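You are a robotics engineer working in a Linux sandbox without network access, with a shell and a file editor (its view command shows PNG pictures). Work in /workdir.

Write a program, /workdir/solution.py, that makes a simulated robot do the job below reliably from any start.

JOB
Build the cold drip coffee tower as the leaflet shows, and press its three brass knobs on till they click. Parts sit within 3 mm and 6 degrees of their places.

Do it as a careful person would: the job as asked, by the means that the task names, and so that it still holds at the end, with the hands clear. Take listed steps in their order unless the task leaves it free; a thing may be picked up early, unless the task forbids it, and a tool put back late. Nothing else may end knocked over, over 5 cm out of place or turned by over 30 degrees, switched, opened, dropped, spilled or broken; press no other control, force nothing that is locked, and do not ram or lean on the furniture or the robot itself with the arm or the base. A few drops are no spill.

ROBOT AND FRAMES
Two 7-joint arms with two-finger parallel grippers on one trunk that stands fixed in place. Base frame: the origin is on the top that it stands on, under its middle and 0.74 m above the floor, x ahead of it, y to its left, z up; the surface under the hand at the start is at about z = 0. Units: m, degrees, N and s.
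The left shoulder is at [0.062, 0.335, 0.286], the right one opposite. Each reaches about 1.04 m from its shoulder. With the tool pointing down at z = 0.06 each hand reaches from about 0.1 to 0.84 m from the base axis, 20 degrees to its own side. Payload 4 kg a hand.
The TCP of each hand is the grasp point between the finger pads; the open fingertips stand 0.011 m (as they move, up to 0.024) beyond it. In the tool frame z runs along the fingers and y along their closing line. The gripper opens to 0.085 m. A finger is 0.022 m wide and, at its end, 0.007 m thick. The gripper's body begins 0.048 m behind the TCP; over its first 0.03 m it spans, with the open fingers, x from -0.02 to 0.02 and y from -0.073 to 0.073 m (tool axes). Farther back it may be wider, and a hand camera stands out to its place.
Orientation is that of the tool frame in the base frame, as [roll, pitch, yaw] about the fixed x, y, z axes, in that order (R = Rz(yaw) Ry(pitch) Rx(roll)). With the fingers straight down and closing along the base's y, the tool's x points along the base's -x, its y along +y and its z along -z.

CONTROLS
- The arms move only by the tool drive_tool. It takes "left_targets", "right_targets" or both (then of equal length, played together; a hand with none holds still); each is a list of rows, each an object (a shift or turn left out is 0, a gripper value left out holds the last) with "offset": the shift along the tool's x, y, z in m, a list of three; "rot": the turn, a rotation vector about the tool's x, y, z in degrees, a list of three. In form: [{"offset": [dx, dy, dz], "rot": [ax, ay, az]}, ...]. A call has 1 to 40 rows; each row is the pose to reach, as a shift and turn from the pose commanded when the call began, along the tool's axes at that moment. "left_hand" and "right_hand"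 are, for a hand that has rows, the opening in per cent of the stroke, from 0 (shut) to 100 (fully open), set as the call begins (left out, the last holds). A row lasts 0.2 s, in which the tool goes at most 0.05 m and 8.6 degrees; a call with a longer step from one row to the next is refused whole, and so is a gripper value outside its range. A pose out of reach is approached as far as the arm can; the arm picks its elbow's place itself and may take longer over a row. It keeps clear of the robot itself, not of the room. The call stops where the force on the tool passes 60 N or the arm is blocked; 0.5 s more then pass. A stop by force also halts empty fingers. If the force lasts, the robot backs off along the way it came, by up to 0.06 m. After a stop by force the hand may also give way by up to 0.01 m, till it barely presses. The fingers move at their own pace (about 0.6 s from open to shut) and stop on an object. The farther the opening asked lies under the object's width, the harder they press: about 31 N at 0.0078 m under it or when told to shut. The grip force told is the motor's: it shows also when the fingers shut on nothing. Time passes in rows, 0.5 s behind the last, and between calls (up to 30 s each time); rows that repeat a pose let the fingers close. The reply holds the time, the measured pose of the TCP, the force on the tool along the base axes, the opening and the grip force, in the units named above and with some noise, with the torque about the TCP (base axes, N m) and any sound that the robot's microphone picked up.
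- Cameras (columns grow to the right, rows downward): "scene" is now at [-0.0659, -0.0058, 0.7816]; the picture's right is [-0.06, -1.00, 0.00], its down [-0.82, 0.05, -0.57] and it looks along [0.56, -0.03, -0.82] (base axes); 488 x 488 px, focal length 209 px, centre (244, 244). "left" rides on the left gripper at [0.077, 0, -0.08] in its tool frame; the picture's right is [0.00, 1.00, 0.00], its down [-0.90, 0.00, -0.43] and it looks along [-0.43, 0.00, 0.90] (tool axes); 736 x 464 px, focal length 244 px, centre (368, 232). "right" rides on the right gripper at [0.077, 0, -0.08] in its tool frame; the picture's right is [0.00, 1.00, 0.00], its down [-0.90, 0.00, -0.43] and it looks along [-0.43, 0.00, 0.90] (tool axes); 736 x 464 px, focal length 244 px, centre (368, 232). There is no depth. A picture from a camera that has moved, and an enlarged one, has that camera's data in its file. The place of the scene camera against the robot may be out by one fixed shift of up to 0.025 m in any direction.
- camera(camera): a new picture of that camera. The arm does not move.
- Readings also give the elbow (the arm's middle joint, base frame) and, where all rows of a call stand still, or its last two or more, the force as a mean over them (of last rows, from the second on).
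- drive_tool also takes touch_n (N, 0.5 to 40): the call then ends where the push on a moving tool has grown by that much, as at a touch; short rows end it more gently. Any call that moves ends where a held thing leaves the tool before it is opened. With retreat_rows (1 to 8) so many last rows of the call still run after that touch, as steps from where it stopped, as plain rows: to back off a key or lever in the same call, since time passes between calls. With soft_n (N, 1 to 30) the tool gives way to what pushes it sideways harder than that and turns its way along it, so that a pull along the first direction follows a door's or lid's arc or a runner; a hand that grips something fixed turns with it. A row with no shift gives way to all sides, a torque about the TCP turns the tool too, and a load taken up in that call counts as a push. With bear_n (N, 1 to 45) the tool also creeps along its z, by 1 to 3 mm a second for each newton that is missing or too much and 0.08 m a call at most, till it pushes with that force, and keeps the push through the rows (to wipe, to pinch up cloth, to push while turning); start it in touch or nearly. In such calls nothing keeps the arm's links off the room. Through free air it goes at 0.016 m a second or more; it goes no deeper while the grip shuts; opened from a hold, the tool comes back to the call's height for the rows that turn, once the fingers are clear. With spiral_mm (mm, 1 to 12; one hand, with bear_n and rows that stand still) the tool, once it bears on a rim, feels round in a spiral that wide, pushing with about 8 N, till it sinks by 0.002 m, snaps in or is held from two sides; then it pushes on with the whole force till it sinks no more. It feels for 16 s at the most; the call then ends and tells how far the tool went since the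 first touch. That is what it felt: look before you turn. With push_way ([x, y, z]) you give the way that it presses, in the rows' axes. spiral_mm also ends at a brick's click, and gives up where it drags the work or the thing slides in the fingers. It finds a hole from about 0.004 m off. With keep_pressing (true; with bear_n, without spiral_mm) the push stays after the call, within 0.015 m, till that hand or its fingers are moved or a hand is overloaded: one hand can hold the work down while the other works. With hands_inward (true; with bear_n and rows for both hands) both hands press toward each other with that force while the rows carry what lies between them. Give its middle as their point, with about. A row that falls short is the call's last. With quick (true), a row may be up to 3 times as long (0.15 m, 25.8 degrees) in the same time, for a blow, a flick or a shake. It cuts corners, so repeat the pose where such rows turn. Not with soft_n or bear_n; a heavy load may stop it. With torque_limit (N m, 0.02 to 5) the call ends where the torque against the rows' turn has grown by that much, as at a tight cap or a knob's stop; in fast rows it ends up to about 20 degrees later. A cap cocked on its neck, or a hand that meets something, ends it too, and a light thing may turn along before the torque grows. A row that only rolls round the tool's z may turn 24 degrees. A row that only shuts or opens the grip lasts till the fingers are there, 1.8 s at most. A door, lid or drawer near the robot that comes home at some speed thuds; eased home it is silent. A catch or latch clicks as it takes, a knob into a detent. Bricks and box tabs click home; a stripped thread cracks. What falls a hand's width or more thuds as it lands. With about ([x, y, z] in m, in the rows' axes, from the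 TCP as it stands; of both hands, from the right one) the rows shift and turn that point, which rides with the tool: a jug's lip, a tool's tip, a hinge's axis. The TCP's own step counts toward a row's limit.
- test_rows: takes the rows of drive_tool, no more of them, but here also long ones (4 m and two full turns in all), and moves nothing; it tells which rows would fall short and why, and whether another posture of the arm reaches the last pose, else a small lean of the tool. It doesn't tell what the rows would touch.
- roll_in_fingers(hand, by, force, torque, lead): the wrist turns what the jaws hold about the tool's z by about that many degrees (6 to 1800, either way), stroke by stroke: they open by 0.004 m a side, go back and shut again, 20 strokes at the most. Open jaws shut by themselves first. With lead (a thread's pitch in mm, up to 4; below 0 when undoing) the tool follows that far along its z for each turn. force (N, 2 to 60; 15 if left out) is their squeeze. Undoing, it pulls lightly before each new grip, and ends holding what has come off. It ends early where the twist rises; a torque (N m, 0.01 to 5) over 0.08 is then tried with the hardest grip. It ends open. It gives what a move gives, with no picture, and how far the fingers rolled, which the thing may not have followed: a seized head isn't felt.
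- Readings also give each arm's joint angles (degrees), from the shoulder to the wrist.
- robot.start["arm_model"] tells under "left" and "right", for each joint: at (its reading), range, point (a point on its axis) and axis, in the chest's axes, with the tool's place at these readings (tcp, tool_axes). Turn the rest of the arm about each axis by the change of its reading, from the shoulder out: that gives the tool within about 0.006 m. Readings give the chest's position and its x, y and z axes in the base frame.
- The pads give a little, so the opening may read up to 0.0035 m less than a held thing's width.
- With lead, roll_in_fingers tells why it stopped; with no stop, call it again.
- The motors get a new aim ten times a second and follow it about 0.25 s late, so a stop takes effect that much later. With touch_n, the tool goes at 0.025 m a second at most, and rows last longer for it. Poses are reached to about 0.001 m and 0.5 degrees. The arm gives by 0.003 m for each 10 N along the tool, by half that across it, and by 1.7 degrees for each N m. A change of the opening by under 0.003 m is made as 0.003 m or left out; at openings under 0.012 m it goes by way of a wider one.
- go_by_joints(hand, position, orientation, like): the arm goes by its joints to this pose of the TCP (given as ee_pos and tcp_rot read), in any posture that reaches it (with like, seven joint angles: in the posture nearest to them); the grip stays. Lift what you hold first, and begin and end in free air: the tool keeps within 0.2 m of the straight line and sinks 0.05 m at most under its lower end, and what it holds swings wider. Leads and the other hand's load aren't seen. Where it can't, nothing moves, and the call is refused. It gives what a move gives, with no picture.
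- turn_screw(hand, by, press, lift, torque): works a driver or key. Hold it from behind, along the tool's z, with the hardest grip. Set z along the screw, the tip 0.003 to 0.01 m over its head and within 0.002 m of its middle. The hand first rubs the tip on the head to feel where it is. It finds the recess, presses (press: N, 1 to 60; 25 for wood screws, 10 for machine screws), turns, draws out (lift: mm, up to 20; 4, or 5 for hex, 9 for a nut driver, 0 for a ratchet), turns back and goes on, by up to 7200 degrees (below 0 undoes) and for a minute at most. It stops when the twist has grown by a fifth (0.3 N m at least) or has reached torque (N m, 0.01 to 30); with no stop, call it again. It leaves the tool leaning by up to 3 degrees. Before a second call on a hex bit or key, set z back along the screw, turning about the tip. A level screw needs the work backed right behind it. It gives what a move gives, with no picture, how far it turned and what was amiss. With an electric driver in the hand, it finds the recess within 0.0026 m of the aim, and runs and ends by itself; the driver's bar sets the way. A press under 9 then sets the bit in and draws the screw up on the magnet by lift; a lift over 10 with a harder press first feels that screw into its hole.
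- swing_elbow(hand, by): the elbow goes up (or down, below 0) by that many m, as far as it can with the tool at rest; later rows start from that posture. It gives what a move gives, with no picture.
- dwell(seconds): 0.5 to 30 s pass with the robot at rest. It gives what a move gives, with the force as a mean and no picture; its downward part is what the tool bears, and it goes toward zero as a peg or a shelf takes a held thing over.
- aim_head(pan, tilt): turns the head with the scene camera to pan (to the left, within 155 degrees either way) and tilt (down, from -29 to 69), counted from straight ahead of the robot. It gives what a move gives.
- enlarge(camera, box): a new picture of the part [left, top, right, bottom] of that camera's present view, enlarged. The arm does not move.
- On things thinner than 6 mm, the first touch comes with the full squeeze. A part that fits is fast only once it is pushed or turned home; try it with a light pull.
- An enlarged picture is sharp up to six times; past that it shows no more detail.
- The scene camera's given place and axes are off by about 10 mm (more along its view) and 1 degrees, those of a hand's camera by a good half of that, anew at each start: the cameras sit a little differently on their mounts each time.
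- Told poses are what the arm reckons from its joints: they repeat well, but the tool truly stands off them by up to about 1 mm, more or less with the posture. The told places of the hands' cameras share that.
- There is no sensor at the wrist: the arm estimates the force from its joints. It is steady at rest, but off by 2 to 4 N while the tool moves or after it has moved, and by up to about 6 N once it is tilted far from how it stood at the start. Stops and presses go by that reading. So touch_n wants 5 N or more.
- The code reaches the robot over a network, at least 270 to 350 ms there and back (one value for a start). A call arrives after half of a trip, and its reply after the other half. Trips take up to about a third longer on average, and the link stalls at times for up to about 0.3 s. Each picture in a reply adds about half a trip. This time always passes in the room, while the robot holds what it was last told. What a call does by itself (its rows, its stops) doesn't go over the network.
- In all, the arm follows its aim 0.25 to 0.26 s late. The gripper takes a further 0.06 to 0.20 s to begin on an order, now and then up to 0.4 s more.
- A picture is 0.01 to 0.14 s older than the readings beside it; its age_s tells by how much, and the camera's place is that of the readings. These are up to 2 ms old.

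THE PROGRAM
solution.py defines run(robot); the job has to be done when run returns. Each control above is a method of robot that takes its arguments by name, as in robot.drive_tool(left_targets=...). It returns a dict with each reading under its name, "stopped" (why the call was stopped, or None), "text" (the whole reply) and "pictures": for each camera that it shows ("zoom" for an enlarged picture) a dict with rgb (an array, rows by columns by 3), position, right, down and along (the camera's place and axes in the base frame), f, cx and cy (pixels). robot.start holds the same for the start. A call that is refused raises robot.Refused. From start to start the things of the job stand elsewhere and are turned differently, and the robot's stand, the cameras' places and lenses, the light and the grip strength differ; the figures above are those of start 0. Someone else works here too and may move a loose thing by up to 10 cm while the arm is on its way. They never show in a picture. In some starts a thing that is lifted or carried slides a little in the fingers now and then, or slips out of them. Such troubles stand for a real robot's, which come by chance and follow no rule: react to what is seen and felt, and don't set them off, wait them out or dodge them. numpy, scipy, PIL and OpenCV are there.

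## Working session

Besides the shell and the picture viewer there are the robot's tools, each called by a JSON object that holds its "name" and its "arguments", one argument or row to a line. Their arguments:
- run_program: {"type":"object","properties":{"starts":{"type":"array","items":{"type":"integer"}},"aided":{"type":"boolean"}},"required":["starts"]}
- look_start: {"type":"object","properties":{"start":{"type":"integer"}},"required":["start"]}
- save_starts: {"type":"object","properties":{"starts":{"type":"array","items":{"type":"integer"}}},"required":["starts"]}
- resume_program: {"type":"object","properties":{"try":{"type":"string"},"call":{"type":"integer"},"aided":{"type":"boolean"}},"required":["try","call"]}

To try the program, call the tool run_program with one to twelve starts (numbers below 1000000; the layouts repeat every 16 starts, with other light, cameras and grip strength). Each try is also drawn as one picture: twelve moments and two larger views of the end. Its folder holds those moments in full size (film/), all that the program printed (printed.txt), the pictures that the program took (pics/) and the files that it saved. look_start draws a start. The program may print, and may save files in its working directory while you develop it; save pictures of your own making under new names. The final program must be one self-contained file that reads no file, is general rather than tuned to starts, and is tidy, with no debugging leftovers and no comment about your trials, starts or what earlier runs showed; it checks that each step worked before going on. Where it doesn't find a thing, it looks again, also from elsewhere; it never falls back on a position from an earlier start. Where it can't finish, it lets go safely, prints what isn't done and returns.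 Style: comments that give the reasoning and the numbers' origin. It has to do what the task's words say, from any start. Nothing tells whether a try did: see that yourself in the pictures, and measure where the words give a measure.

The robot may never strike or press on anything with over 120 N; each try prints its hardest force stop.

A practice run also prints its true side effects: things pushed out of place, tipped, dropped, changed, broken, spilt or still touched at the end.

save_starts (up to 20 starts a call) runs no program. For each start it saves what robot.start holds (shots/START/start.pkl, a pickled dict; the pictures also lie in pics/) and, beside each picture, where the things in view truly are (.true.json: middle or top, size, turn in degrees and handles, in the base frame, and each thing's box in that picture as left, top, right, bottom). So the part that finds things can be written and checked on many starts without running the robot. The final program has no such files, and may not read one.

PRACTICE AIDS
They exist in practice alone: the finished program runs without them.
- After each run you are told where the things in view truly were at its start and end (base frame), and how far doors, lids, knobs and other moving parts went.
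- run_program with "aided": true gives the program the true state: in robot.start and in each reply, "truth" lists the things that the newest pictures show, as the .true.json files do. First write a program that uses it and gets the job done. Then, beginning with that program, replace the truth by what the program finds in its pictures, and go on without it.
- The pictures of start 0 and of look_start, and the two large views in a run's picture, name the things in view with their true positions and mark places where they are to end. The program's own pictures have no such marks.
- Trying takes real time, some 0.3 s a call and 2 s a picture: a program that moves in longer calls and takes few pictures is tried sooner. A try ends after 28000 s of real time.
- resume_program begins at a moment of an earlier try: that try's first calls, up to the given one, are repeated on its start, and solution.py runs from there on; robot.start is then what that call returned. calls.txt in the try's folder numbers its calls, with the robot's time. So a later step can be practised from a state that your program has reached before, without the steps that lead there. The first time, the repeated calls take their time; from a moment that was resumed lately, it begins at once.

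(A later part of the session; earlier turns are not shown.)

View /workdir/pics/m1.png

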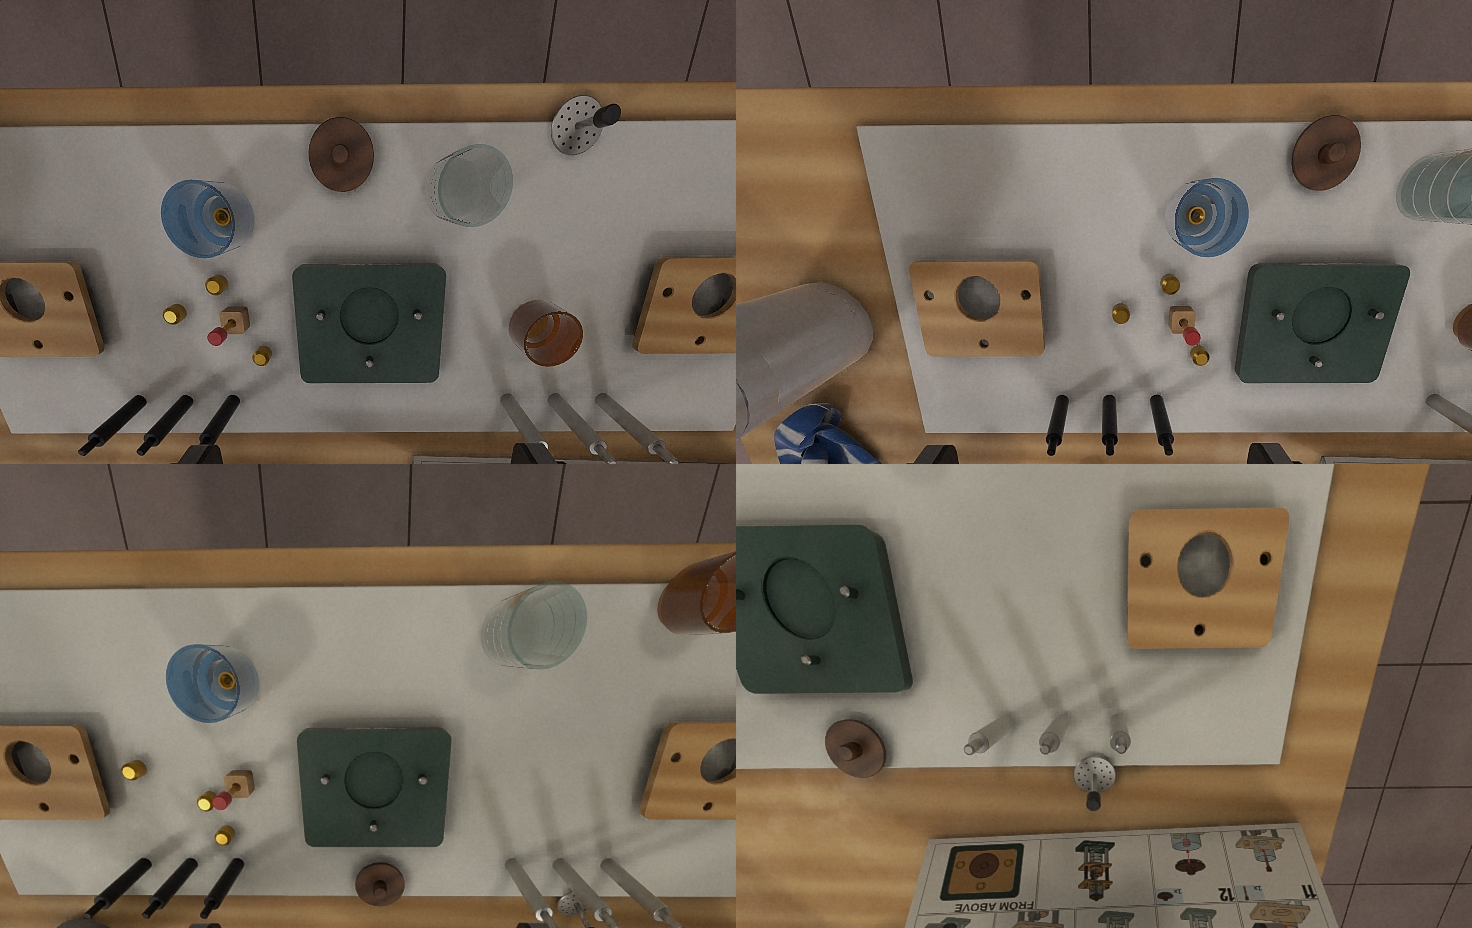

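```bash
cd /workdir; ls -la . src dev runs; cat src/10_geometry.py src/20_kit.py
```

```text
.:
total 56
drwxr-xr-x  8 agent agent  4096 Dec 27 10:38 .
drwxr-xr-x 22 root  root   4096 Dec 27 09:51 ..
drwxr-xr-x  2 agent agent  4096 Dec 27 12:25 dev
drwxr-xr-x  2 agent agent  4096 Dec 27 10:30 pics
drwxr-xr-x 29 agent agent  4096 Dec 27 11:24 runs
drwxr-xr-x 18 agent agent  4096 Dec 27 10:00 shots
-rw-r--r--  1 agent agent 16079 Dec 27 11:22 solution.py
drwxr-xr-x  2 agent agent  4096 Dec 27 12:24 src
drwxr-xr-x  3 agent agent  4096 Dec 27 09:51 start0
-rw-r--r--  1 agent agent   702 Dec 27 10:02 tab.py

dev:
total 156
drwxr-xr-x 2 agent agent  4096 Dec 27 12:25 .
drwxr-xr-x 8 agent agent  4096 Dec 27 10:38 ..
-rw-r--r-- 1 agent agent   602 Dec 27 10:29 H.pkl
-rw-r--r-- 1 agent agent 30365 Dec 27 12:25 all.py
-rw-r--r-- 1 agent agent  6166 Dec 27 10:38 base.py
-rw-r--r-- 1 agent agent  1806 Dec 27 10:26 cal0.py
-rw-r--r-- 1 agent agent  1513 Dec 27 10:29 cal1.py
-rw-r--r-- 1 agent agent  4363 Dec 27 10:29 dims.py
-rw-r--r-- 1 agent agent  1320 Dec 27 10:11 e1.py
-rw-r--r-- 1 agent agent  2038 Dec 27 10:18 e2.py
-rw-r--r-- 1 agent agent  1139 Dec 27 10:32 e3.py
-rw-r--r-- 1 agent agent  1930 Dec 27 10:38 e4.py
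-rw-r--r-- 1 agent agent  8613 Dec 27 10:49 e5.py
-rw-r--r-- 1 agent agent  9913 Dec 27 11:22 e6.py
-rw-r--r-- 1 agent agent  2877 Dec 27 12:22 lib.py
-rw-r--r-- 1 agent agent   336 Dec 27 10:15 mont.py
-rw-r--r-- 1 agent agent   530 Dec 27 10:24 pk.py
-rwxr-xr-x 1 agent agent   391 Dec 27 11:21 sl.sh
-rw-r--r-- 1 agent agent   534 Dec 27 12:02 t1.py
-rw-r--r-- 1 agent agent  1066 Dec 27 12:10 t2.py
-rw-r--r-- 1 agent agent   584 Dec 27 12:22 t3.py
-rw-r--r-- 1 agent agent  2752 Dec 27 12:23 t4.py
-rw-r--r-- 1 agent agent  1652 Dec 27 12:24 t5.py
-rw-r--r-- 1 agent agent   607 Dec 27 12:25 t6.py
-rw-r--r-- 1 agent agent  4120 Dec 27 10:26 v0.py

runs:
total 116
drwxr-xr-x 29 agent agent 4096 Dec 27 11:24 .
drwxr-xr-x  8 agent agent 4096 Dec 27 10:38 ..
drwxr-xr-x  3 agent agent 4096 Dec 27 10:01 002_start1
drwxr-xr-x  4 agent agent 4096 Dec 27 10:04 003_start0
drwxr-xr-x  4 agent agent 4096 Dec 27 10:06 004_start0
drwxr-xr-x  4 agent agent 4096 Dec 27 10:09 005_start0
drwxr-xr-x  4 agent agent 4096 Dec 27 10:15 006_start0
drwxr-xr-x  4 agent agent 4096 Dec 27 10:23 007_start0
drwxr-xr-x  4 agent agent 4096 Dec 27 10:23 007_start14
drwxr-xr-x  4 agent agent 4096 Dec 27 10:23 007_start2
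drwxr-xr-x  4 agent agent 4096 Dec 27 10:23 007_start6
drwxr-xr-x  4 agent agent 4096 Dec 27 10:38 008_start1
drwxr-xr-x  4 agent agent 4096 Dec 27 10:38 008_start10
drwxr-xr-x  4 agent agent 4096 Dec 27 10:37 008_start11
drwxr-xr-x  4 agent agent 4096 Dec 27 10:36 008_start15
drwxr-xr-x  4 agent agent 4096 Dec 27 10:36 008_start16
drwxr-xr-x  4 agent agent 4096 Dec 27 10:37 008_start22
drwxr-xr-x  4 agent agent 4096 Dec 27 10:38 008_start3
drwxr-xr-x  4 agent agent 4096 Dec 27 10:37 008_start30
drwxr-xr-x  4 agent agent 4096 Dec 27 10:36 008_start4
drwxr-xr-x  4 agent agent 4096 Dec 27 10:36 008_start5
drwxr-xr-x  4 agent agent 4096 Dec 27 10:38 008_start7
drwxr-xr-x  4 agent agent 4096 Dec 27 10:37 008_start8
drwxr-xr-x  4 agent agent 4096 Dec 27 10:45 009_start16
drwxr-xr-x  4 agent agent 4096 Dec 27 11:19 010_start17
drwxr-xr-x  4 agent agent 4096 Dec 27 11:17 010_start18
drwxr-xr-x  4 agent agent 4096 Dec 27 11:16 010_start20
drwxr-xr-x  4 agent agent 4096 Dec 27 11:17 010_start24
drwxr-xr-x  4 agent agent 4096 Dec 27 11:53 011_start18

src:
total 48
drwxr-xr-x 2 agent agent  4096 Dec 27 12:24 .
drwxr-xr-x 8 agent agent  4096 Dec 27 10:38 ..
-rw-r--r-- 1 agent agent  2709 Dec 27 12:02 10_geometry.py
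-rw-r--r-- 1 agent agent 10952 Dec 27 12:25 20_kit.py
-rw-r--r-- 1 agent agent  1423 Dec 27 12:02 30_hand.py
-rw-r--r-- 1 agent agent 10355 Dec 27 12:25 40_vision.py
-rw-r--r-- 1 agent agent  4926 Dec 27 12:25 45_search.py
"""Builds the cold drip coffee tower with the right arm and the camera on its hand.

Every part is known by its shape and colour alone. It is found by laying its edges over the
pictures, looked at again just before the grip, measured in the hand above its place, lowered
till it touches, and checked in a picture once it is let go. A part that has been moved or has
slipped out of the fingers is searched for and taken again.

Lengths are in metres and angles in degrees unless a comment says otherwise.
"""
from functools import cached_property

import cv2
import numpy as np
from scipy.spatial import cKDTree
from scipy.spatial.transform import Rotation

MM = 0.001
EAST, NORTH, UP = np.eye(3)


# ------------------------------------------------------------------------------------ geometry

def norm(v):
    return np.linalg.norm(v, axis=-1)


def unit(v):
    return v / (norm(v)[..., None] + 1e-12)


def turn(vector):
    """The rotation matrix of a rotation vector in degrees."""
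    return Rotation.from_rotvec(vector, degrees=True).as_matrix()


def turn_vector(matrix):
    return Rotation.from_matrix(matrix).as_rotvec(degrees=True)


def angle(a, b):
    return np.degrees(np.arccos(np.clip((unit(a) * unit(b)).sum(-1), -1, 1)))


def swing(a, b):
    """The shortest rotation that takes direction a to direction b."""
    axis = np.cross(a, b)
    if norm(axis) < 1e-9:
        axis = np.cross(a, np.eye(3)[np.argmin(np.abs(a))])
    return turn(unit(axis) * angle(a, b))


def bearing(v):
    return np.degrees(np.arctan2(v[1], v[0]))


def towards(degrees):
    """The level direction of a bearing."""
    return turn(UP * degrees)[:, 0]


def level(v):
    return v * [1, 1, 0]


def wrap(degrees):
    return (degrees + 180) % 360 - 180


def spaced(low, high, step):
    return np.linspace(low, high, int(np.ceil((high - low) / step - 1e-6)) + 1)


def grid(*axes):
    return np.stack(np.meshgrid(*axes, indexing='ij'), -1).reshape(-1, len(axes))


class Pose:
    """A place p and the axes R (as columns) of one frame in another."""

    def __init__(self, p, R=np.eye(3)):
        self.p = np.array(p, float)
        self.R = R

    def __matmul__(self, other):
        return Pose(self.out(other.p), self.R @ other.R)

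    @property
    def axis(self):
        return self.R[:, 2]

    def inverse(self):
        return Pose(-self.p @ self.R, self.R.T)

    def out(self, points):
        return points @ self.R.T + self.p

    def into(self, points):
        return (points - self.p) @ self.R

    def shifted(self, shift):
        return Pose(self.p + shift, self.R)

    def turned(self, rotation, pivot):
        return Pose(pivot + rotation @ (self.p - pivot), rotation @ self.R)


# ------------------------------------------------------------------------------------- the kit

MAT = 8 * MM  # top of the mat that the kit is laid out on; the table is z = 0

# Colours against the white of the mat, as ranges of green/red, blue/red and brightness. The
# ranges span each material's look from shadow to highlight.
BRASS = (0.60, 0.92), (0.00, 0.42), (0.20, 1.60)
WOOD = (0.62, 0.84), (0.30, 0.60), (0.40, 1.30)
AMBER = (0.35, 0.85), (0.00, 0.75), (0.20, 1.00)
BROWN = (0.55, 0.85), (0.35, 0.75), (0.12, 0.65)
BLUE = (1.08, 2.50), (1.15, 4.00), (0.25, 1.30)
GREEN = (1.15, 1.80), (1.05, 1.60), (0.12, 0.60)
RED = (0.10, 0.62), (0.10, 0.65), (0.15, 1.30)
BLACK = (0.70, 1.40), (0.70, 1.60), (0.00, 0.35)
STEEL = (0.82, 1.15), (0.65, 1.20), (0.15, 1.60)
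CLEAR = (0.92, 1.40), (0.65, 1.40), (0.20, 1.20)


def circle(x, y, r, z, step):
    count = max(16, int(2 * np.pi * r / step))
    a = (np.arange(count) + 0.5) * 2 * np.pi / count
    cos, sin, zero = np.cos(a), np.sin(a), np.zeros(count)
    return np.c_[x + r * cos, y + r * sin, z + zero], np.c_[-sin, cos, zero]


def segment(a, b, step):
    a, b = np.array(a), np.array(b)
    count = max(3, int(norm(b - a) / step))
    share = (np.arange(count)[:, None] + 0.5) / count
    return a + share * (b - a), np.tile(unit(b - a), (count, 1))


def joined(curves):
    return tuple(np.vstack([np.zeros((0, 3))] + [curve[i] for curve in curves]) for i in (0, 1))


def between_heights(points, rays, z0, z1):
    """The stretch of each ray (0 at the point, 1 at the eye) that lies between two heights."""
    rise = rays[:, 2:] + 1e-12
    a, b = (z0 - points[:, 2:]) / rise, (z1 - points[:, 2:]) / rise
    return np.maximum(np.minimum(a, b), 0), np.minimum(np.maximum(a, b), 1)


class Shape:
    """A round part, in its own frame: origin at the foot, z up its axis. Sizes are in mm.

    drums are (radius, bottom, top); rings are further edges, as (radius, height). A glass also
    shows the rings in inner, and the far half of those in floor. key is the drum that has the
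    part's colour. grip is the width of what the fingers hold and the height that their tips
    reach down to. fallen lists the tilts at which the part comes to rest after a fall. Edges
    under the height sunk are left out, as the part may stand that deep in a holder.
    """
    round = True
    STEP = 4 * MM  # spacing of the points along an edge
    SKIN = 0.3 * MM  # so deep a ray must cut into the bulk to count as blocked

    def __init__(self, name, colour, drums, rings=(), inner=(), floor=(), key=0, grip=(0, 0),
                 fallen=(90,), sunk=-1):
        self.name, self.colour, self.glass = name, np.log(np.array(colour) + 0.01), bool(inner)
        self.width, self.tips = np.array(grip) * MM
        self.fallen, self.sunk = fallen, sunk * MM
        self.drums = np.array([(0, 0, *drum) for drum in drums]) * MM
        rings = list(rings) + [(r, z) for r, *ends in drums for z in ends]
        self.rims, self.inner, self.floor = (
            joined([circle(0, 0, r * MM, z * MM, self.STEP) for r, z in some])
            for some in (rings, inner, floor))
        self.height = max(z for _, z in rings) * MM
        self.radius = self.drums[:, 2].max()
        self.middle = UP * self.height / 2
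        # Points well inside the key drum show its colour from whichever side it is seen.
        r, z0, z1 = self.drums[key, 2:]
        self.patch = circle(0, 0, 0.55 * r, 0, 1)[0][::2]
        self.patch[:, 2] = z0 + (z1 - z0) * np.tile([0.25, 0.6, 0.4, 0.75], 2)

    def edges(self, eye):
        """Points on the edges that can be seen from the eye, and the edges' directions."""
        curves = [self.rims]
        for x, y, r, z0, z1 in self.drums:
            away = np.hypot(eye[0] - x, eye[1] - y)
            if z1 - z0 > 6 * MM and away > 2 * r:
                for side in (-1, 1):
                    a = np.arctan2(eye[1] - y, eye[0] - x) + side * np.arccos(r / away)
                    u, v = x + r * np.cos(a), y + r * np.sin(a)
                    curves.append(segment([u, v, z0], [u, v, z1], self.STEP))
        points, directions = joined(curves)
        seen = ~self.hides(points, eye) & (points[:, 2] > self.sunk)
        far = self.floor[0] @ level(eye) < 0
        return joined([(points[seen], directions[seen]), self.inner,
                       (self.floor[0][far], self.floor[1][far])])

    def hides(self, points, eye):
        """Which of the points the part's bulk hides from the eye (all in the part's frame)."""
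        rays = eye - points
        x, y, r, z0, z1 = self.drums.T
        first, last = between_heights(points, rays, z0 + self.SKIN, z1 - self.SKIN)
        u, v, du, dv = points[:, :1] - x, points[:, 1:2] - y, rays[:, :1], rays[:, 1:2]
        nearest = np.clip(-(u * du + v * dv) / (du * du + dv * dv + 1e-12), first, last)
        inside = np.hypot(u + nearest * du, v + nearest * dv) < r - self.SKIN
        return (inside & (last > first)).any(1)

    @cached_property
    def skin(self):
        """Points 1.5 mm apart on the surface, for the map of heights. A glass is open above."""
        step, curves = 1.5 * MM, [self.rims]
        for x, y, r, z0, z1 in self.drums:
            curves += [circle(x, y, r, z, step) for z in spaced(z0, z1, step)]
            for z in [z0] if self.glass else [z0, z1]:
                curves += [circle(x, y, inner, z, step) for inner in spaced(0, r, step)]
        return joined(curves)[0]


class Plate(Shape):
    """A slab with round corners, sizes in mm. Its origin lies under the tower's axis, x runs
    along its long side and y towards the third post. holes are (x, y, radius), pins are drums
    (x, y, radius, bottom, top) and rings are (x, y, radius, height)."""
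    round = glass = False
    sunk = -MM
    inner = floor = joined([])

    def __init__(self, name, colour, size, holes=(), pins=(), rings=(), grip=(0, 0)):
        self.name, self.colour = name, np.log(np.array(colour) + 0.01)
        self.width, self.tips = np.array(grip) * MM
        self.half, self.front, self.back, self.corner, self.thick = np.array(size) * MM
        self.holes = np.reshape(holes, (-1, 3)) * MM
        self.drums = np.reshape(pins, (-1, 5)) * MM
        curves = [circle(*np.array(ring) * MM, self.STEP) for ring in rings]
        curves += [circle(x, y, r, z, self.STEP) for x, y, r, _, z in self.drums]
        # A hole has a 1 mm chamfer at its top.
        curves += [circle(x, y, r + wider, z, self.STEP) for x, y, r in self.holes
                   for wider, z in ((0, 0), (0, self.thick - MM), (MM, self.thick))]
        self.rims = joined(curves + self.outline(0) + self.outline(self.thick))
        self.height = max([self.thick, *self.drums[:, 4]])
        self.middle = np.array([0, (self.front + self.back) / 2, self.height / 2])
        self.radius = (self.back - self.front) / 2
        self.patch = grid(np.array([-0.7, -0.5, 0.5, 0.7]) * self.half,
                          [0.6 * self.front, 0.6 * self.back], [self.thick])

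    def outline(self, z):
        w, y0, y1, c = self.half, self.front, self.back, self.corner
        points, directions = circle(0, 0, c, z, self.STEP)
        points[:, 0] += np.sign(points[:, 0]) * (w - c)
        points[:, 1] += np.where(points[:, 1] > 0, y1 - c, y0 + c)
        return ([(points, directions)]
                + [segment([c - w, y, z], [w - c, y, z], self.STEP) for y in (y0, y1)]
                + [segment([x, y0 + c, z], [x, y1 - c, z], self.STEP) for x in (-w, w)])

    def covers(self, x, y, inset):
        c = self.corner
        out_x = np.maximum(np.abs(x) - self.half + c, 0)
        out_y = np.maximum(np.maximum(y - self.back, self.front - y) + c, 0)
        solid = np.hypot(out_x, out_y) < c - inset
        for u, v, r in self.holes:
            solid &= np.hypot(x - u, y - v) > r + inset
        return solid

    def hides(self, points, eye):
        rays = eye - points
        first, last = between_heights(points, rays, self.SKIN, self.thick - MM)
        along = first + (last - first) * np.array([0, 0.15, 0.5, 1])
        solid = self.covers(points[:, :1] + along * rays[:, :1],
                            points[:, 1:2] + along * rays[:, 1:2], self.SKIN)
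        return (solid & (last > first)).any(1) | Shape.hides(self, points, eye)

    @cached_property
    def skin(self):
        step = 1.5 * MM
        points = grid(spaced(-self.half, self.half, step), spaced(self.front, self.back, step),
                      [0, self.thick])
        pins = [circle(x, y, inner, z, step)[0] for x, y, r, _, z in self.drums
                for inner in spaced(0, r, step)]
        return np.vstack([points[self.covers(points[:, 0], points[:, 1], 0)], *pins])


# The kit's sizes in mm, measured in close pictures.
PINS = (0, 46), (48, -4), (-48, -4)
BASE = Plate('base', GREEN, (75, -50, 74, 10, 20), pins=[(x, y, 3.7, 20, 34) for x, y in PINS],
             rings=[(0, 0, 30, 20)])
SHELF = Plate('shelf', WOOD, (62, -36, 60, 8, 10), [(0, 0, 22)] + [(x, y, 4.5) for x, y in PINS],
              grip=(41, -5))
SHELF_HOLE = Shape('hole', WOOD, [(56, 9, 10)], inner=[(22, 9), (23, 10)], sunk=11)
RAILS = 14 * MM  # the shelves are laid out on rails of this height
BEAKER = Shape('beaker', CLEAR, [(28, 0, 84)], inner=[(25.5, 84), (28, 22), (28, 42), (28, 62)],
               grip=(56, 50), fallen=(90, 180))
LONG_POST = Shape('long post', STEEL, [(8, 0, 100), (4, 100, 123.5)], [(2.7, 125)], grip=(16, 68))
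SHORT_POST = Shape('short post', BLACK, [(8, 0, 84), (4, 84, 104.5)], [(2.7, 106)], grip=(16, 56))
CUP = Shape('cup', AMBER, [(20, 0, 16), (27, 16, 62)], inner=[(24.5, 62)],
            floor=[(18.5, 19), (24.5, 19)], key=1, grip=(54, 35), fallen=(90, 180))
SIEVE = Shape('sieve', BLACK, [(22.5, 0, 2.5), (3, 2.5, 44), (7, 44, 57.5)], key=2, grip=(14, 39),
              fallen=(106,))
KNOB = Shape('knob', BRASS, [(9, 0, 16)], [(6, 19)], grip=(18, 3.5), fallen=(90, 180))
BOWL = Shape('bowl', BLUE, [(20, 0, 16), (29, 16, 76)], inner=[(26.5, 76), (7.5, 20)],
             floor=[(18, 19), (26.5, 19)], key=1, grip=(58, 46), fallen=(90, 180))
NEEDLE = Shape('needle', RED, [(3, 0, 57), (7, 57, 69.5)], key=1, grip=(14, 55), fallen=(86,),
               sunk=21)
LID = Shape('lid', BROWN, [(25.5, 0, 7), (29, 7, 11), (8, 11, 26.5)], [(6.5, 28)], key=1,
            grip=(16, 14), fallen=(143, 180))


class Thing:
    """One part of the kit, and where it is believed to be."""

    def __init__(self, shape, pose):
        self.shape, self.pose = shape, pose

    @property
    def middle(self):
        return self.pose.out(self.shape.middle)

    @property
    def tilt(self):
        return angle(self.pose.axis, UP)

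    @property
    def skin(self):
        return self.pose.out(self.shape.skin)

    def hides(self, points, eye):
        if self.shape.glass:
            return np.zeros(len(points), bool)
        return self.shape.hides(self.pose.into(points), self.pose.into(eye))
```

```bash
cd /workdir; cat src/30_hand.py src/40_vision.py src/45_search.py
```

```text
# ------------------------------------------------------------------------------------ the hand

STROKE = 0.085
PAD = 11 * MM  # half the width of a finger


def tip_reach(opening):
    """How far the fingertips stand beyond the TCP: they swing on 57 mm links, from the stated
    11 mm when open to 24 mm when nearly shut."""
    return np.sqrt(0.057 ** 2 - (opening / 2 - 0.005) ** 2) - 0.032


def finger_boxes(opening):
    """Pads, their backs, and the links of both fingers, as boxes (low corner, high corner) in
    the tool frame. Sizes from the gripper's data and from pictures of the hand."""
    y, tip = opening / 2, tip_reach(opening)
    one = [(PAD, y, y + 0.007, tip - 0.038, tip),
           (0.007, y, y + 0.013, tip - 0.038, tip - 0.014),
           (0.014, y, y + 0.020, tip - 0.060, tip - 0.036),
           (0.014, y, min(y + 0.038, 0.073), -0.090, tip - 0.043),
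           (0.020, min(y, 0.020), max(y + 0.012, 0.030), -0.090, tip - 0.058)]
    return np.array([[[-x, min(s * y0, s * y1), z0], [x, max(s * y0, s * y1), z1]]
                     for x, y0, y1, z0, z1 in one for s in (-1, 1)])


def boxes_hide(boxes, points, eye):
    rays = (eye - points)[:, None] + 1e-12
    a, b = (boxes[:, 0] - points[:, None]) / rays, (boxes[:, 1] - points[:, None]) / rays
    first, last = np.minimum(a, b).max(2), np.maximum(a, b).min(2)
    return (np.minimum(last, 1) > np.maximum(first, 0.005)).any(1)


# -------------------------------------------------------------------------------------- seeing

class Camera:
    """What is learnt about the hand camera: how it sits off its told place, and its white."""

    def __init__(self):
        self.error = np.zeros(6)  # shift (m) and turn (radians) in the camera's own axes
        self.white = np.array([175.0, 168.0, 158.0])

    def true_pose(self, told):
        return told @ Pose(self.error[:3], turn(np.degrees(self.error[3:])))


class View:
    """One picture, with the pose of the camera and of the fingers that stand in it."""

    def __init__(self, picture, camera, tool, opening):
        self.camera, self.tool, self.fingers = camera, tool, finger_boxes(opening)
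        u, _, vt = np.linalg.svd(np.array([picture[k] for k in ('right', 'down', 'along')]).T)
        self.told = Pose(picture['position'], u @ vt)
        self.pose = camera.true_pose(self.told)
        self.f = picture['f']
        self.centre = np.array([picture['cx'], picture['cy']]) - 0.5  # a pixel's middle is whole
        self.rgb = np.ascontiguousarray(picture['rgb'])
        self.size = np.array(self.rgb.shape[1::-1])
        self.smooth = cv2.GaussianBlur(self.rgb.astype(np.float32), (0, 0), 0.8)
        self.dx, self.dy = (cv2.Sobel(self.smooth, -1, *d, scale=1 / 8) for d in ((1, 0), (0, 1)))
        # Most of a picture is plain, so its median slope is its grain; an edge must top that.
        self.grain = 0.8 + 2.0 * np.median(norm(self.dx[::4, ::4]))

    @cached_property
    def field(self):
        """Per pixel, the way that nearby edges run, as cos and sin of the doubled angle. It is
        1 long by any clear edge, faint or strong, and near 0 in plain or tangled places."""
        xx, yy, xy = (cv2.GaussianBlur((a * b).sum(2), (0, 0), 2.0) for a, b in
                      ((self.dx, self.dx), (self.dy, self.dy), (self.dx, self.dy)))
        return np.dstack([xx - yy, 2 * xy]) / (xx + yy + 0.5 * self.grain ** 2)[..., None]

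    def pixels(self, local):
        return self.f * local[..., :2] / np.maximum(local[..., 2:], 1e-3) + self.centre

    def project(self, points):
        return self.pixels(self.pose.into(points))

    def shows(self, pixels, border=3):
        return ((pixels > border) & (pixels < self.size - 1 - border)).all(-1)

    @staticmethod
    def sample(image, pixels):
        pixels = np.clip(pixels, -9999, 9999).astype(np.float32)
        return cv2.remap(image, pixels, None, cv2.INTER_LINEAR, borderMode=cv2.BORDER_REPLICATE)

    def blocked(self, points, others):
        eye = self.pose.p
        hidden = boxes_hide(self.fingers, self.tool.into(points), self.tool.into(eye))
        for other in others:
            hidden |= other.hides(points, eye)
        return hidden

    def edges(self, thing, others=()):
        """The thing's edge points that this picture would show, their pixels, and the
        directions across the edges."""
        points, directions = thing.shape.edges(thing.pose.into(self.pose.p))
        points, directions = thing.pose.out(points), directions @ thing.pose.R.T
        pixels = self.project(points)
        along = self.project(points + directions * MM) - pixels
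        # An edge seen end-on crowds its points into a few pixels and tells nothing.
        keep = self.shows(pixels) & (norm(along) > 0.25 * MM * self.f / norm(points - self.pose.p))
        keep[keep] = ~self.blocked(points[keep], others)
        return points[keep], pixels[keep], unit(along[keep]) @ np.array([[0, 1], [-1, 0]])

    def likeness(self, pixels, colour):
        """1 where the pixels lie in a colour's ranges, falling to 0 a fifth outside them."""
        r, g, b = np.moveaxis(self.sample(self.smooth, pixels) / self.camera.white + 0.01, -1, 0)
        seen = np.log(np.stack([g / r, b / r, np.maximum(r, b)], -1) + 0.01)
        outside = np.maximum(np.maximum(colour[:, 0] - seen, seen - colour[:, 1]), 0)
        return np.maximum(1 - outside @ [8, 5, 2.5], 0)

    def nearest_edges(self, pixels, across, spread):
        """How far across each predicted edge the likeliest real one lies, and how clear it is."""
        steps = np.arange(-np.ceil(2.5 * spread) - 1, np.ceil(2.5 * spread) + 1.1, 0.5)
        places = pixels[:, None] + steps[:, None] * across[:, None]
        dx, dy = self.sample(self.dx, places), self.sample(self.dy, places)
        nx, ny = across[:, 0, None, None], across[:, 1, None, None]
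        slope = norm(dx * nx + dy * ny)
        # A slope along the predicted edge means that another edge crosses it here.
        strength = np.maximum(slope - 1.5 * norm(dy * nx - dx * ny), 0)[:, 1:-1]
        before, here, after = slope[:, :-2], slope[:, 1:-1], slope[:, 2:]
        clear = ((here >= before) & (here > after)) * strength / (strength + self.grain)
        merit = clear * np.sqrt(here / (here + 6 * self.grain))
        best = np.argmax(merit * np.exp(-0.5 * (steps[1:-1] / spread) ** 2), 1)
        at = np.arange(len(best)), best
        bend = np.minimum(before[at] - 2 * here[at] + after[at], -1e-6)
        shift = np.clip(0.25 * (before[at] - after[at]) / bend, -0.25, 0.25)
        return steps[best + 1] + shift, clear[at]


def scan(thing, views, shifts, others=()):
    """For each shift of the thing, how well the pictures' edges and colour agree with it."""
    patch = thing.pose.out(thing.shape.patch)
    colour, patches, seeing = np.zeros(len(shifts)), np.zeros(len(shifts)), []
    for view in views:
        if view.shows(view.project(thing.middle), -60):
            seeing.append(view)
            pixels = view.project(patch + shifts[:, None])
            shown = view.shows(pixels) & ~view.blocked(patch, others)
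            colour += (view.likeness(pixels, thing.shape.colour) * shown).sum(1)
            patches += shown.sum(1)
    colour /= np.maximum(patches, 4)
    scores, worth = np.zeros(len(shifts)), np.flatnonzero(colour > 0.3)
    if len(worth):
        total, count = 0, 0
        for view in seeing:
            points, _, across = view.edges(thing, others)
            if len(points):
                every = slice(None, None, len(points) // 70 + 1)
                nx, ny = across[every].T
                pixels = view.pixels(view.pose.into(points[every])
                                     + (shifts[worth] @ view.pose.R)[:, None])
                field, shown = view.sample(view.field, pixels), view.shows(pixels)
                agree = field[..., 0] * (nx * nx - ny * ny) + field[..., 1] * 2 * nx * ny
                total, count = total + (agree * shown).sum(1), count + shown.sum(1)
        # The added count keeps a few lucky points at a picture's border from scoring high.
        scores[worth] = total / (count + 15) * (0.5 + 0.5 * colour[worth])
    return scores


def refine(thing, views, slack, others=(), frame=np.eye(3), reach=3 * MM, calibrate=False):
    """Moves the thing till its edges lie on the pictures' (reweighted least squares).

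    slack is how far its present pose may be out: three shifts (m) and three turns (degrees)
    along the axes of frame. With calibrate, the camera's place on its mount is fitted too.
    """
    camera = views[0].camera
    axes = np.kron(np.eye(2), frame)
    sigma = np.r_[slack[:3], np.radians(slack[3:])]
    stiffness = np.zeros((12, 12))
    stiffness[:6, :6] = axes @ np.diag(sigma ** -2) @ axes.T
    # The stated errors of a hand camera's place: some 6 mm and 0.6 degrees.
    stiffness[6:, 6:] = np.diag(np.repeat([0.006, 0.011], 3) ** -2.0)
    moved, free = np.r_[np.zeros(6), camera.error], 12 if calibrate else 6
    for share in (1, 0.7, 0.5, 0.35, 0.25, 0.15, 0, 0):
        rows, gaps, weights, spreads = [], [], [], []
        for view in views:
            points, pixels, across = view.edges(thing, others)
            if len(points) < 8:
                continue
            local = view.pose.into(points)
            spread = max(share * reach * view.f / local[:, 2].mean(), 1.5)
            gap, clear = view.nearest_edges(pixels, across, spread)
            # How many pixels an edge moves across itself as its point moves in the room.
            pull = np.c_[across, -(across * local[:, :2]).sum(1) / local[:, 2]]
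            pull *= view.f / local[:, 2:]
            world = pull @ view.pose.R.T
            rows.append(np.c_[world, np.cross(points - thing.middle, world),
                              -pull, -np.cross(local, pull)][:, :free])
            gaps.append(gap)
            weights.append(clear ** 2)
            spreads.append(np.full(len(gap), 0.5 * spread))
        if not rows:
            return
        rows, gaps, weights, spreads = map(np.concatenate, (rows, gaps, weights, spreads))
        step, hold = np.zeros(free), stiffness[:free, :free]
        for _ in range(4):
            # Errors along one edge go together, so a point counts as good to 1.5 pixels only.
            weight = weights / (1 + ((gaps - rows @ step) / spreads) ** 2) / 1.5 ** 2
            step = np.linalg.solve(rows.T @ (rows * weight[:, None]) + hold,
                                   rows.T @ (gaps * weight) - hold @ moved[:free])
        moved[:free] += step
        thing.pose = thing.pose.turned(turn(np.degrees(step[3:6])), thing.middle).shifted(step[:3])
        if calibrate:
            camera.error = moved[6:].copy()
            for view in views:
                view.pose = camera.true_pose(view.told)


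def support(thing, views, others=()):
    """The share of the thing's edges that the pictures bear out, lessened by a wrong colour."""
    found, count, colours = 0, 0, []
    patch = thing.pose.out(thing.shape.patch)
    for view in views:
        points, pixels, across = view.edges(thing, others)
        if len(points) >= 8:
            # An edge counts within 1.3 pixels, or 0.5 mm in a close picture.
            near = max(1.3, 0.5 * MM * view.f / norm(thing.middle - view.pose.p))
            gap, clear = view.nearest_edges(pixels, across, 0.6 * near)
            found += (np.minimum(clear / 0.5, 1) * (np.abs(gap) < near)).sum()
            count += len(points)
            pixels = view.project(patch)
            shown = view.shows(pixels) & ~view.blocked(patch, others)
            colours += list(view.likeness(pixels[None], thing.shape.colour)[0, shown])
    return found / (count + 5) * min(1, 0.4 + np.mean(colours) if colours else 1)


SURE = 0.5  # support from which a fit is believed; wrong fits stay under about 0.4
TILE = 0.064  # within such a square a part looks much the same from a camera 0.3 m away
IN_TILE = grid(*[np.arange(-TILE / 2 + 2 * MM, TILE / 2, 4 * MM)] * 2, [0])


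def resting(shape, tilt, heading, floor):
    """The pose of a part that rests on a floor, its axis leaning by tilt towards heading."""
    R = turn(UP * heading) @ turn(NORTH * tilt)
    lowest = (shape.rims[0] @ R[2]).min()
    return Pose(UP * (floor - lowest) - level(R @ UP) * shape.height / 2, R)


def overlap(a, b):
    """Whether two parts stand so near that they must be one and the same."""
    apart = a.middle - b.middle
    return (norm(level(apart)) < 0.7 * (a.shape.radius + b.shape.radius)
            and abs(apart[2]) < (a.shape.height + b.shape.height) / 2 + 0.015)


def colour_near(shape, views, pose):
    """A quick test for a tile: whether most pictures show the part's colour anywhere in it."""
    reach = TILE / 2 + shape.height / 2
    side = spaced(-reach, reach, 4 * MM)
    points = pose.out(shape.patch).mean(0) + grid(side, side, [0])
    votes = [(view.likeness(pixels[None], shape.colour) > 0.7).sum() >= 3 for view in views
             for pixels in [view.project(points)] if view.shows(pixels).mean() > 0.3]
    return 2 * sum(votes) >= len(votes) > 0


def leads(shape, views, spots, stances, others, shifts=IN_TILE, count=12):
    """The likeliest places of a part, from sliding each stance about each spot."""
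    found = []
    for spot in spots:
        if colour_near(shape, views, stances[0].shifted(level(spot))):
            for stance in stances:
                pose = stance.shifted(level(spot))
                scores = scan(Thing(shape, pose), views, shifts)
                for _ in range(3):
                    best = np.argmax(scores)
                    found.append((scores[best], Thing(shape, pose.shifted(shifts[best]))))
                    scores[norm(shifts - shifts[best]) < 14 * MM] = 0
    chosen = []
    for score, thing in sorted(found, key=lambda lead: -lead[0]):
        if score < 0.08 or len(chosen) == count:
            break
        # One place gets a second and third try only in a clearly different stance.
        near = [t for t in chosen if norm(thing.middle - t.middle) < 12 * MM]
        new = all(norm(turn_vector(thing.pose.R @ t.pose.R.T)) > 20 for t in near)
        if new and len(near) < 3 and not any(overlap(thing, other) for other in others):
            chosen.append(thing)
    return chosen


def guesses(shape, views, spots, others, fallen):
    """Lists of leads for a part, the likeliest way of resting first."""
    headings = range(0, 360, 5)
    if shape is BASE:
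        yield leads(BASE, views, spots, [resting(BASE, 0, h, MAT) for h in headings], others)
    elif shape is SHELF:
        # The big hole is found first, as it looks the same however the shelf is turned.
        for floor in (MAT + RAILS, MAT - 2 * MM):
            holes = leads(SHELF_HOLE, views, spots, [Pose(UP * floor)], [], count=8)
            near = grid(*[spaced(-4 * MM, 4 * MM, 2 * MM)] * 2, [0])
            yield leads(SHELF, views, [hole.pose.p for hole in holes],
                        [resting(SHELF, 0, h, floor) for h in headings], others, near)
    else:
        upright = leads(shape, views, spots, [Pose(UP * MAT), Pose(UP * 2 * MM)], others)
        places = [thing.middle for thing in upright[:8]]
        yield upright
        # Across the mat's edge a part leans by up to 22 degrees.
        yield leads(shape, views, places,
                    [resting(shape, tilt, heading, 0) for tilt, step in ((9, 45), (18, 24))
                     for heading in range(0, 360, step)], others)
        if fallen:
            step = int(np.clip(0.6 / shape.height, 5, 15))  # its ends move 5 mm a step
            yield leads(shape, views, spots,
                        [resting(shape, tilt, heading, MAT - 2 * MM) for tilt in shape.fallen
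                         for heading in range(0, 360, 360 if tilt == 180 else step)], others)


def search(shape, views, spots, others, wanted=1, fallen=False):
    """Up to wanted parts of a shape that the pictures show within half a tile of the spots and
    apart from the other things, best first, each as (support, thing)."""
    found = []
    for things in guesses(shape, views, spots, others, fallen):
        for thing in things:
            refine(thing, views, [0.01, 0.01, 0.004, 8, 8, 8], others, reach=4 * MM)
            found.append((support(thing, views, others), thing))
        apart = []
        for merit, thing in sorted(found, key=lambda pair: -pair[0]):
            if not any(overlap(thing, other) for other in [*others, *(t for _, t in apart)]):
                apart.append((merit, thing))
        found = apart[:wanted]
        if len(found) == wanted and found[-1][0] > SURE + 0.1:
            break
    return found
```

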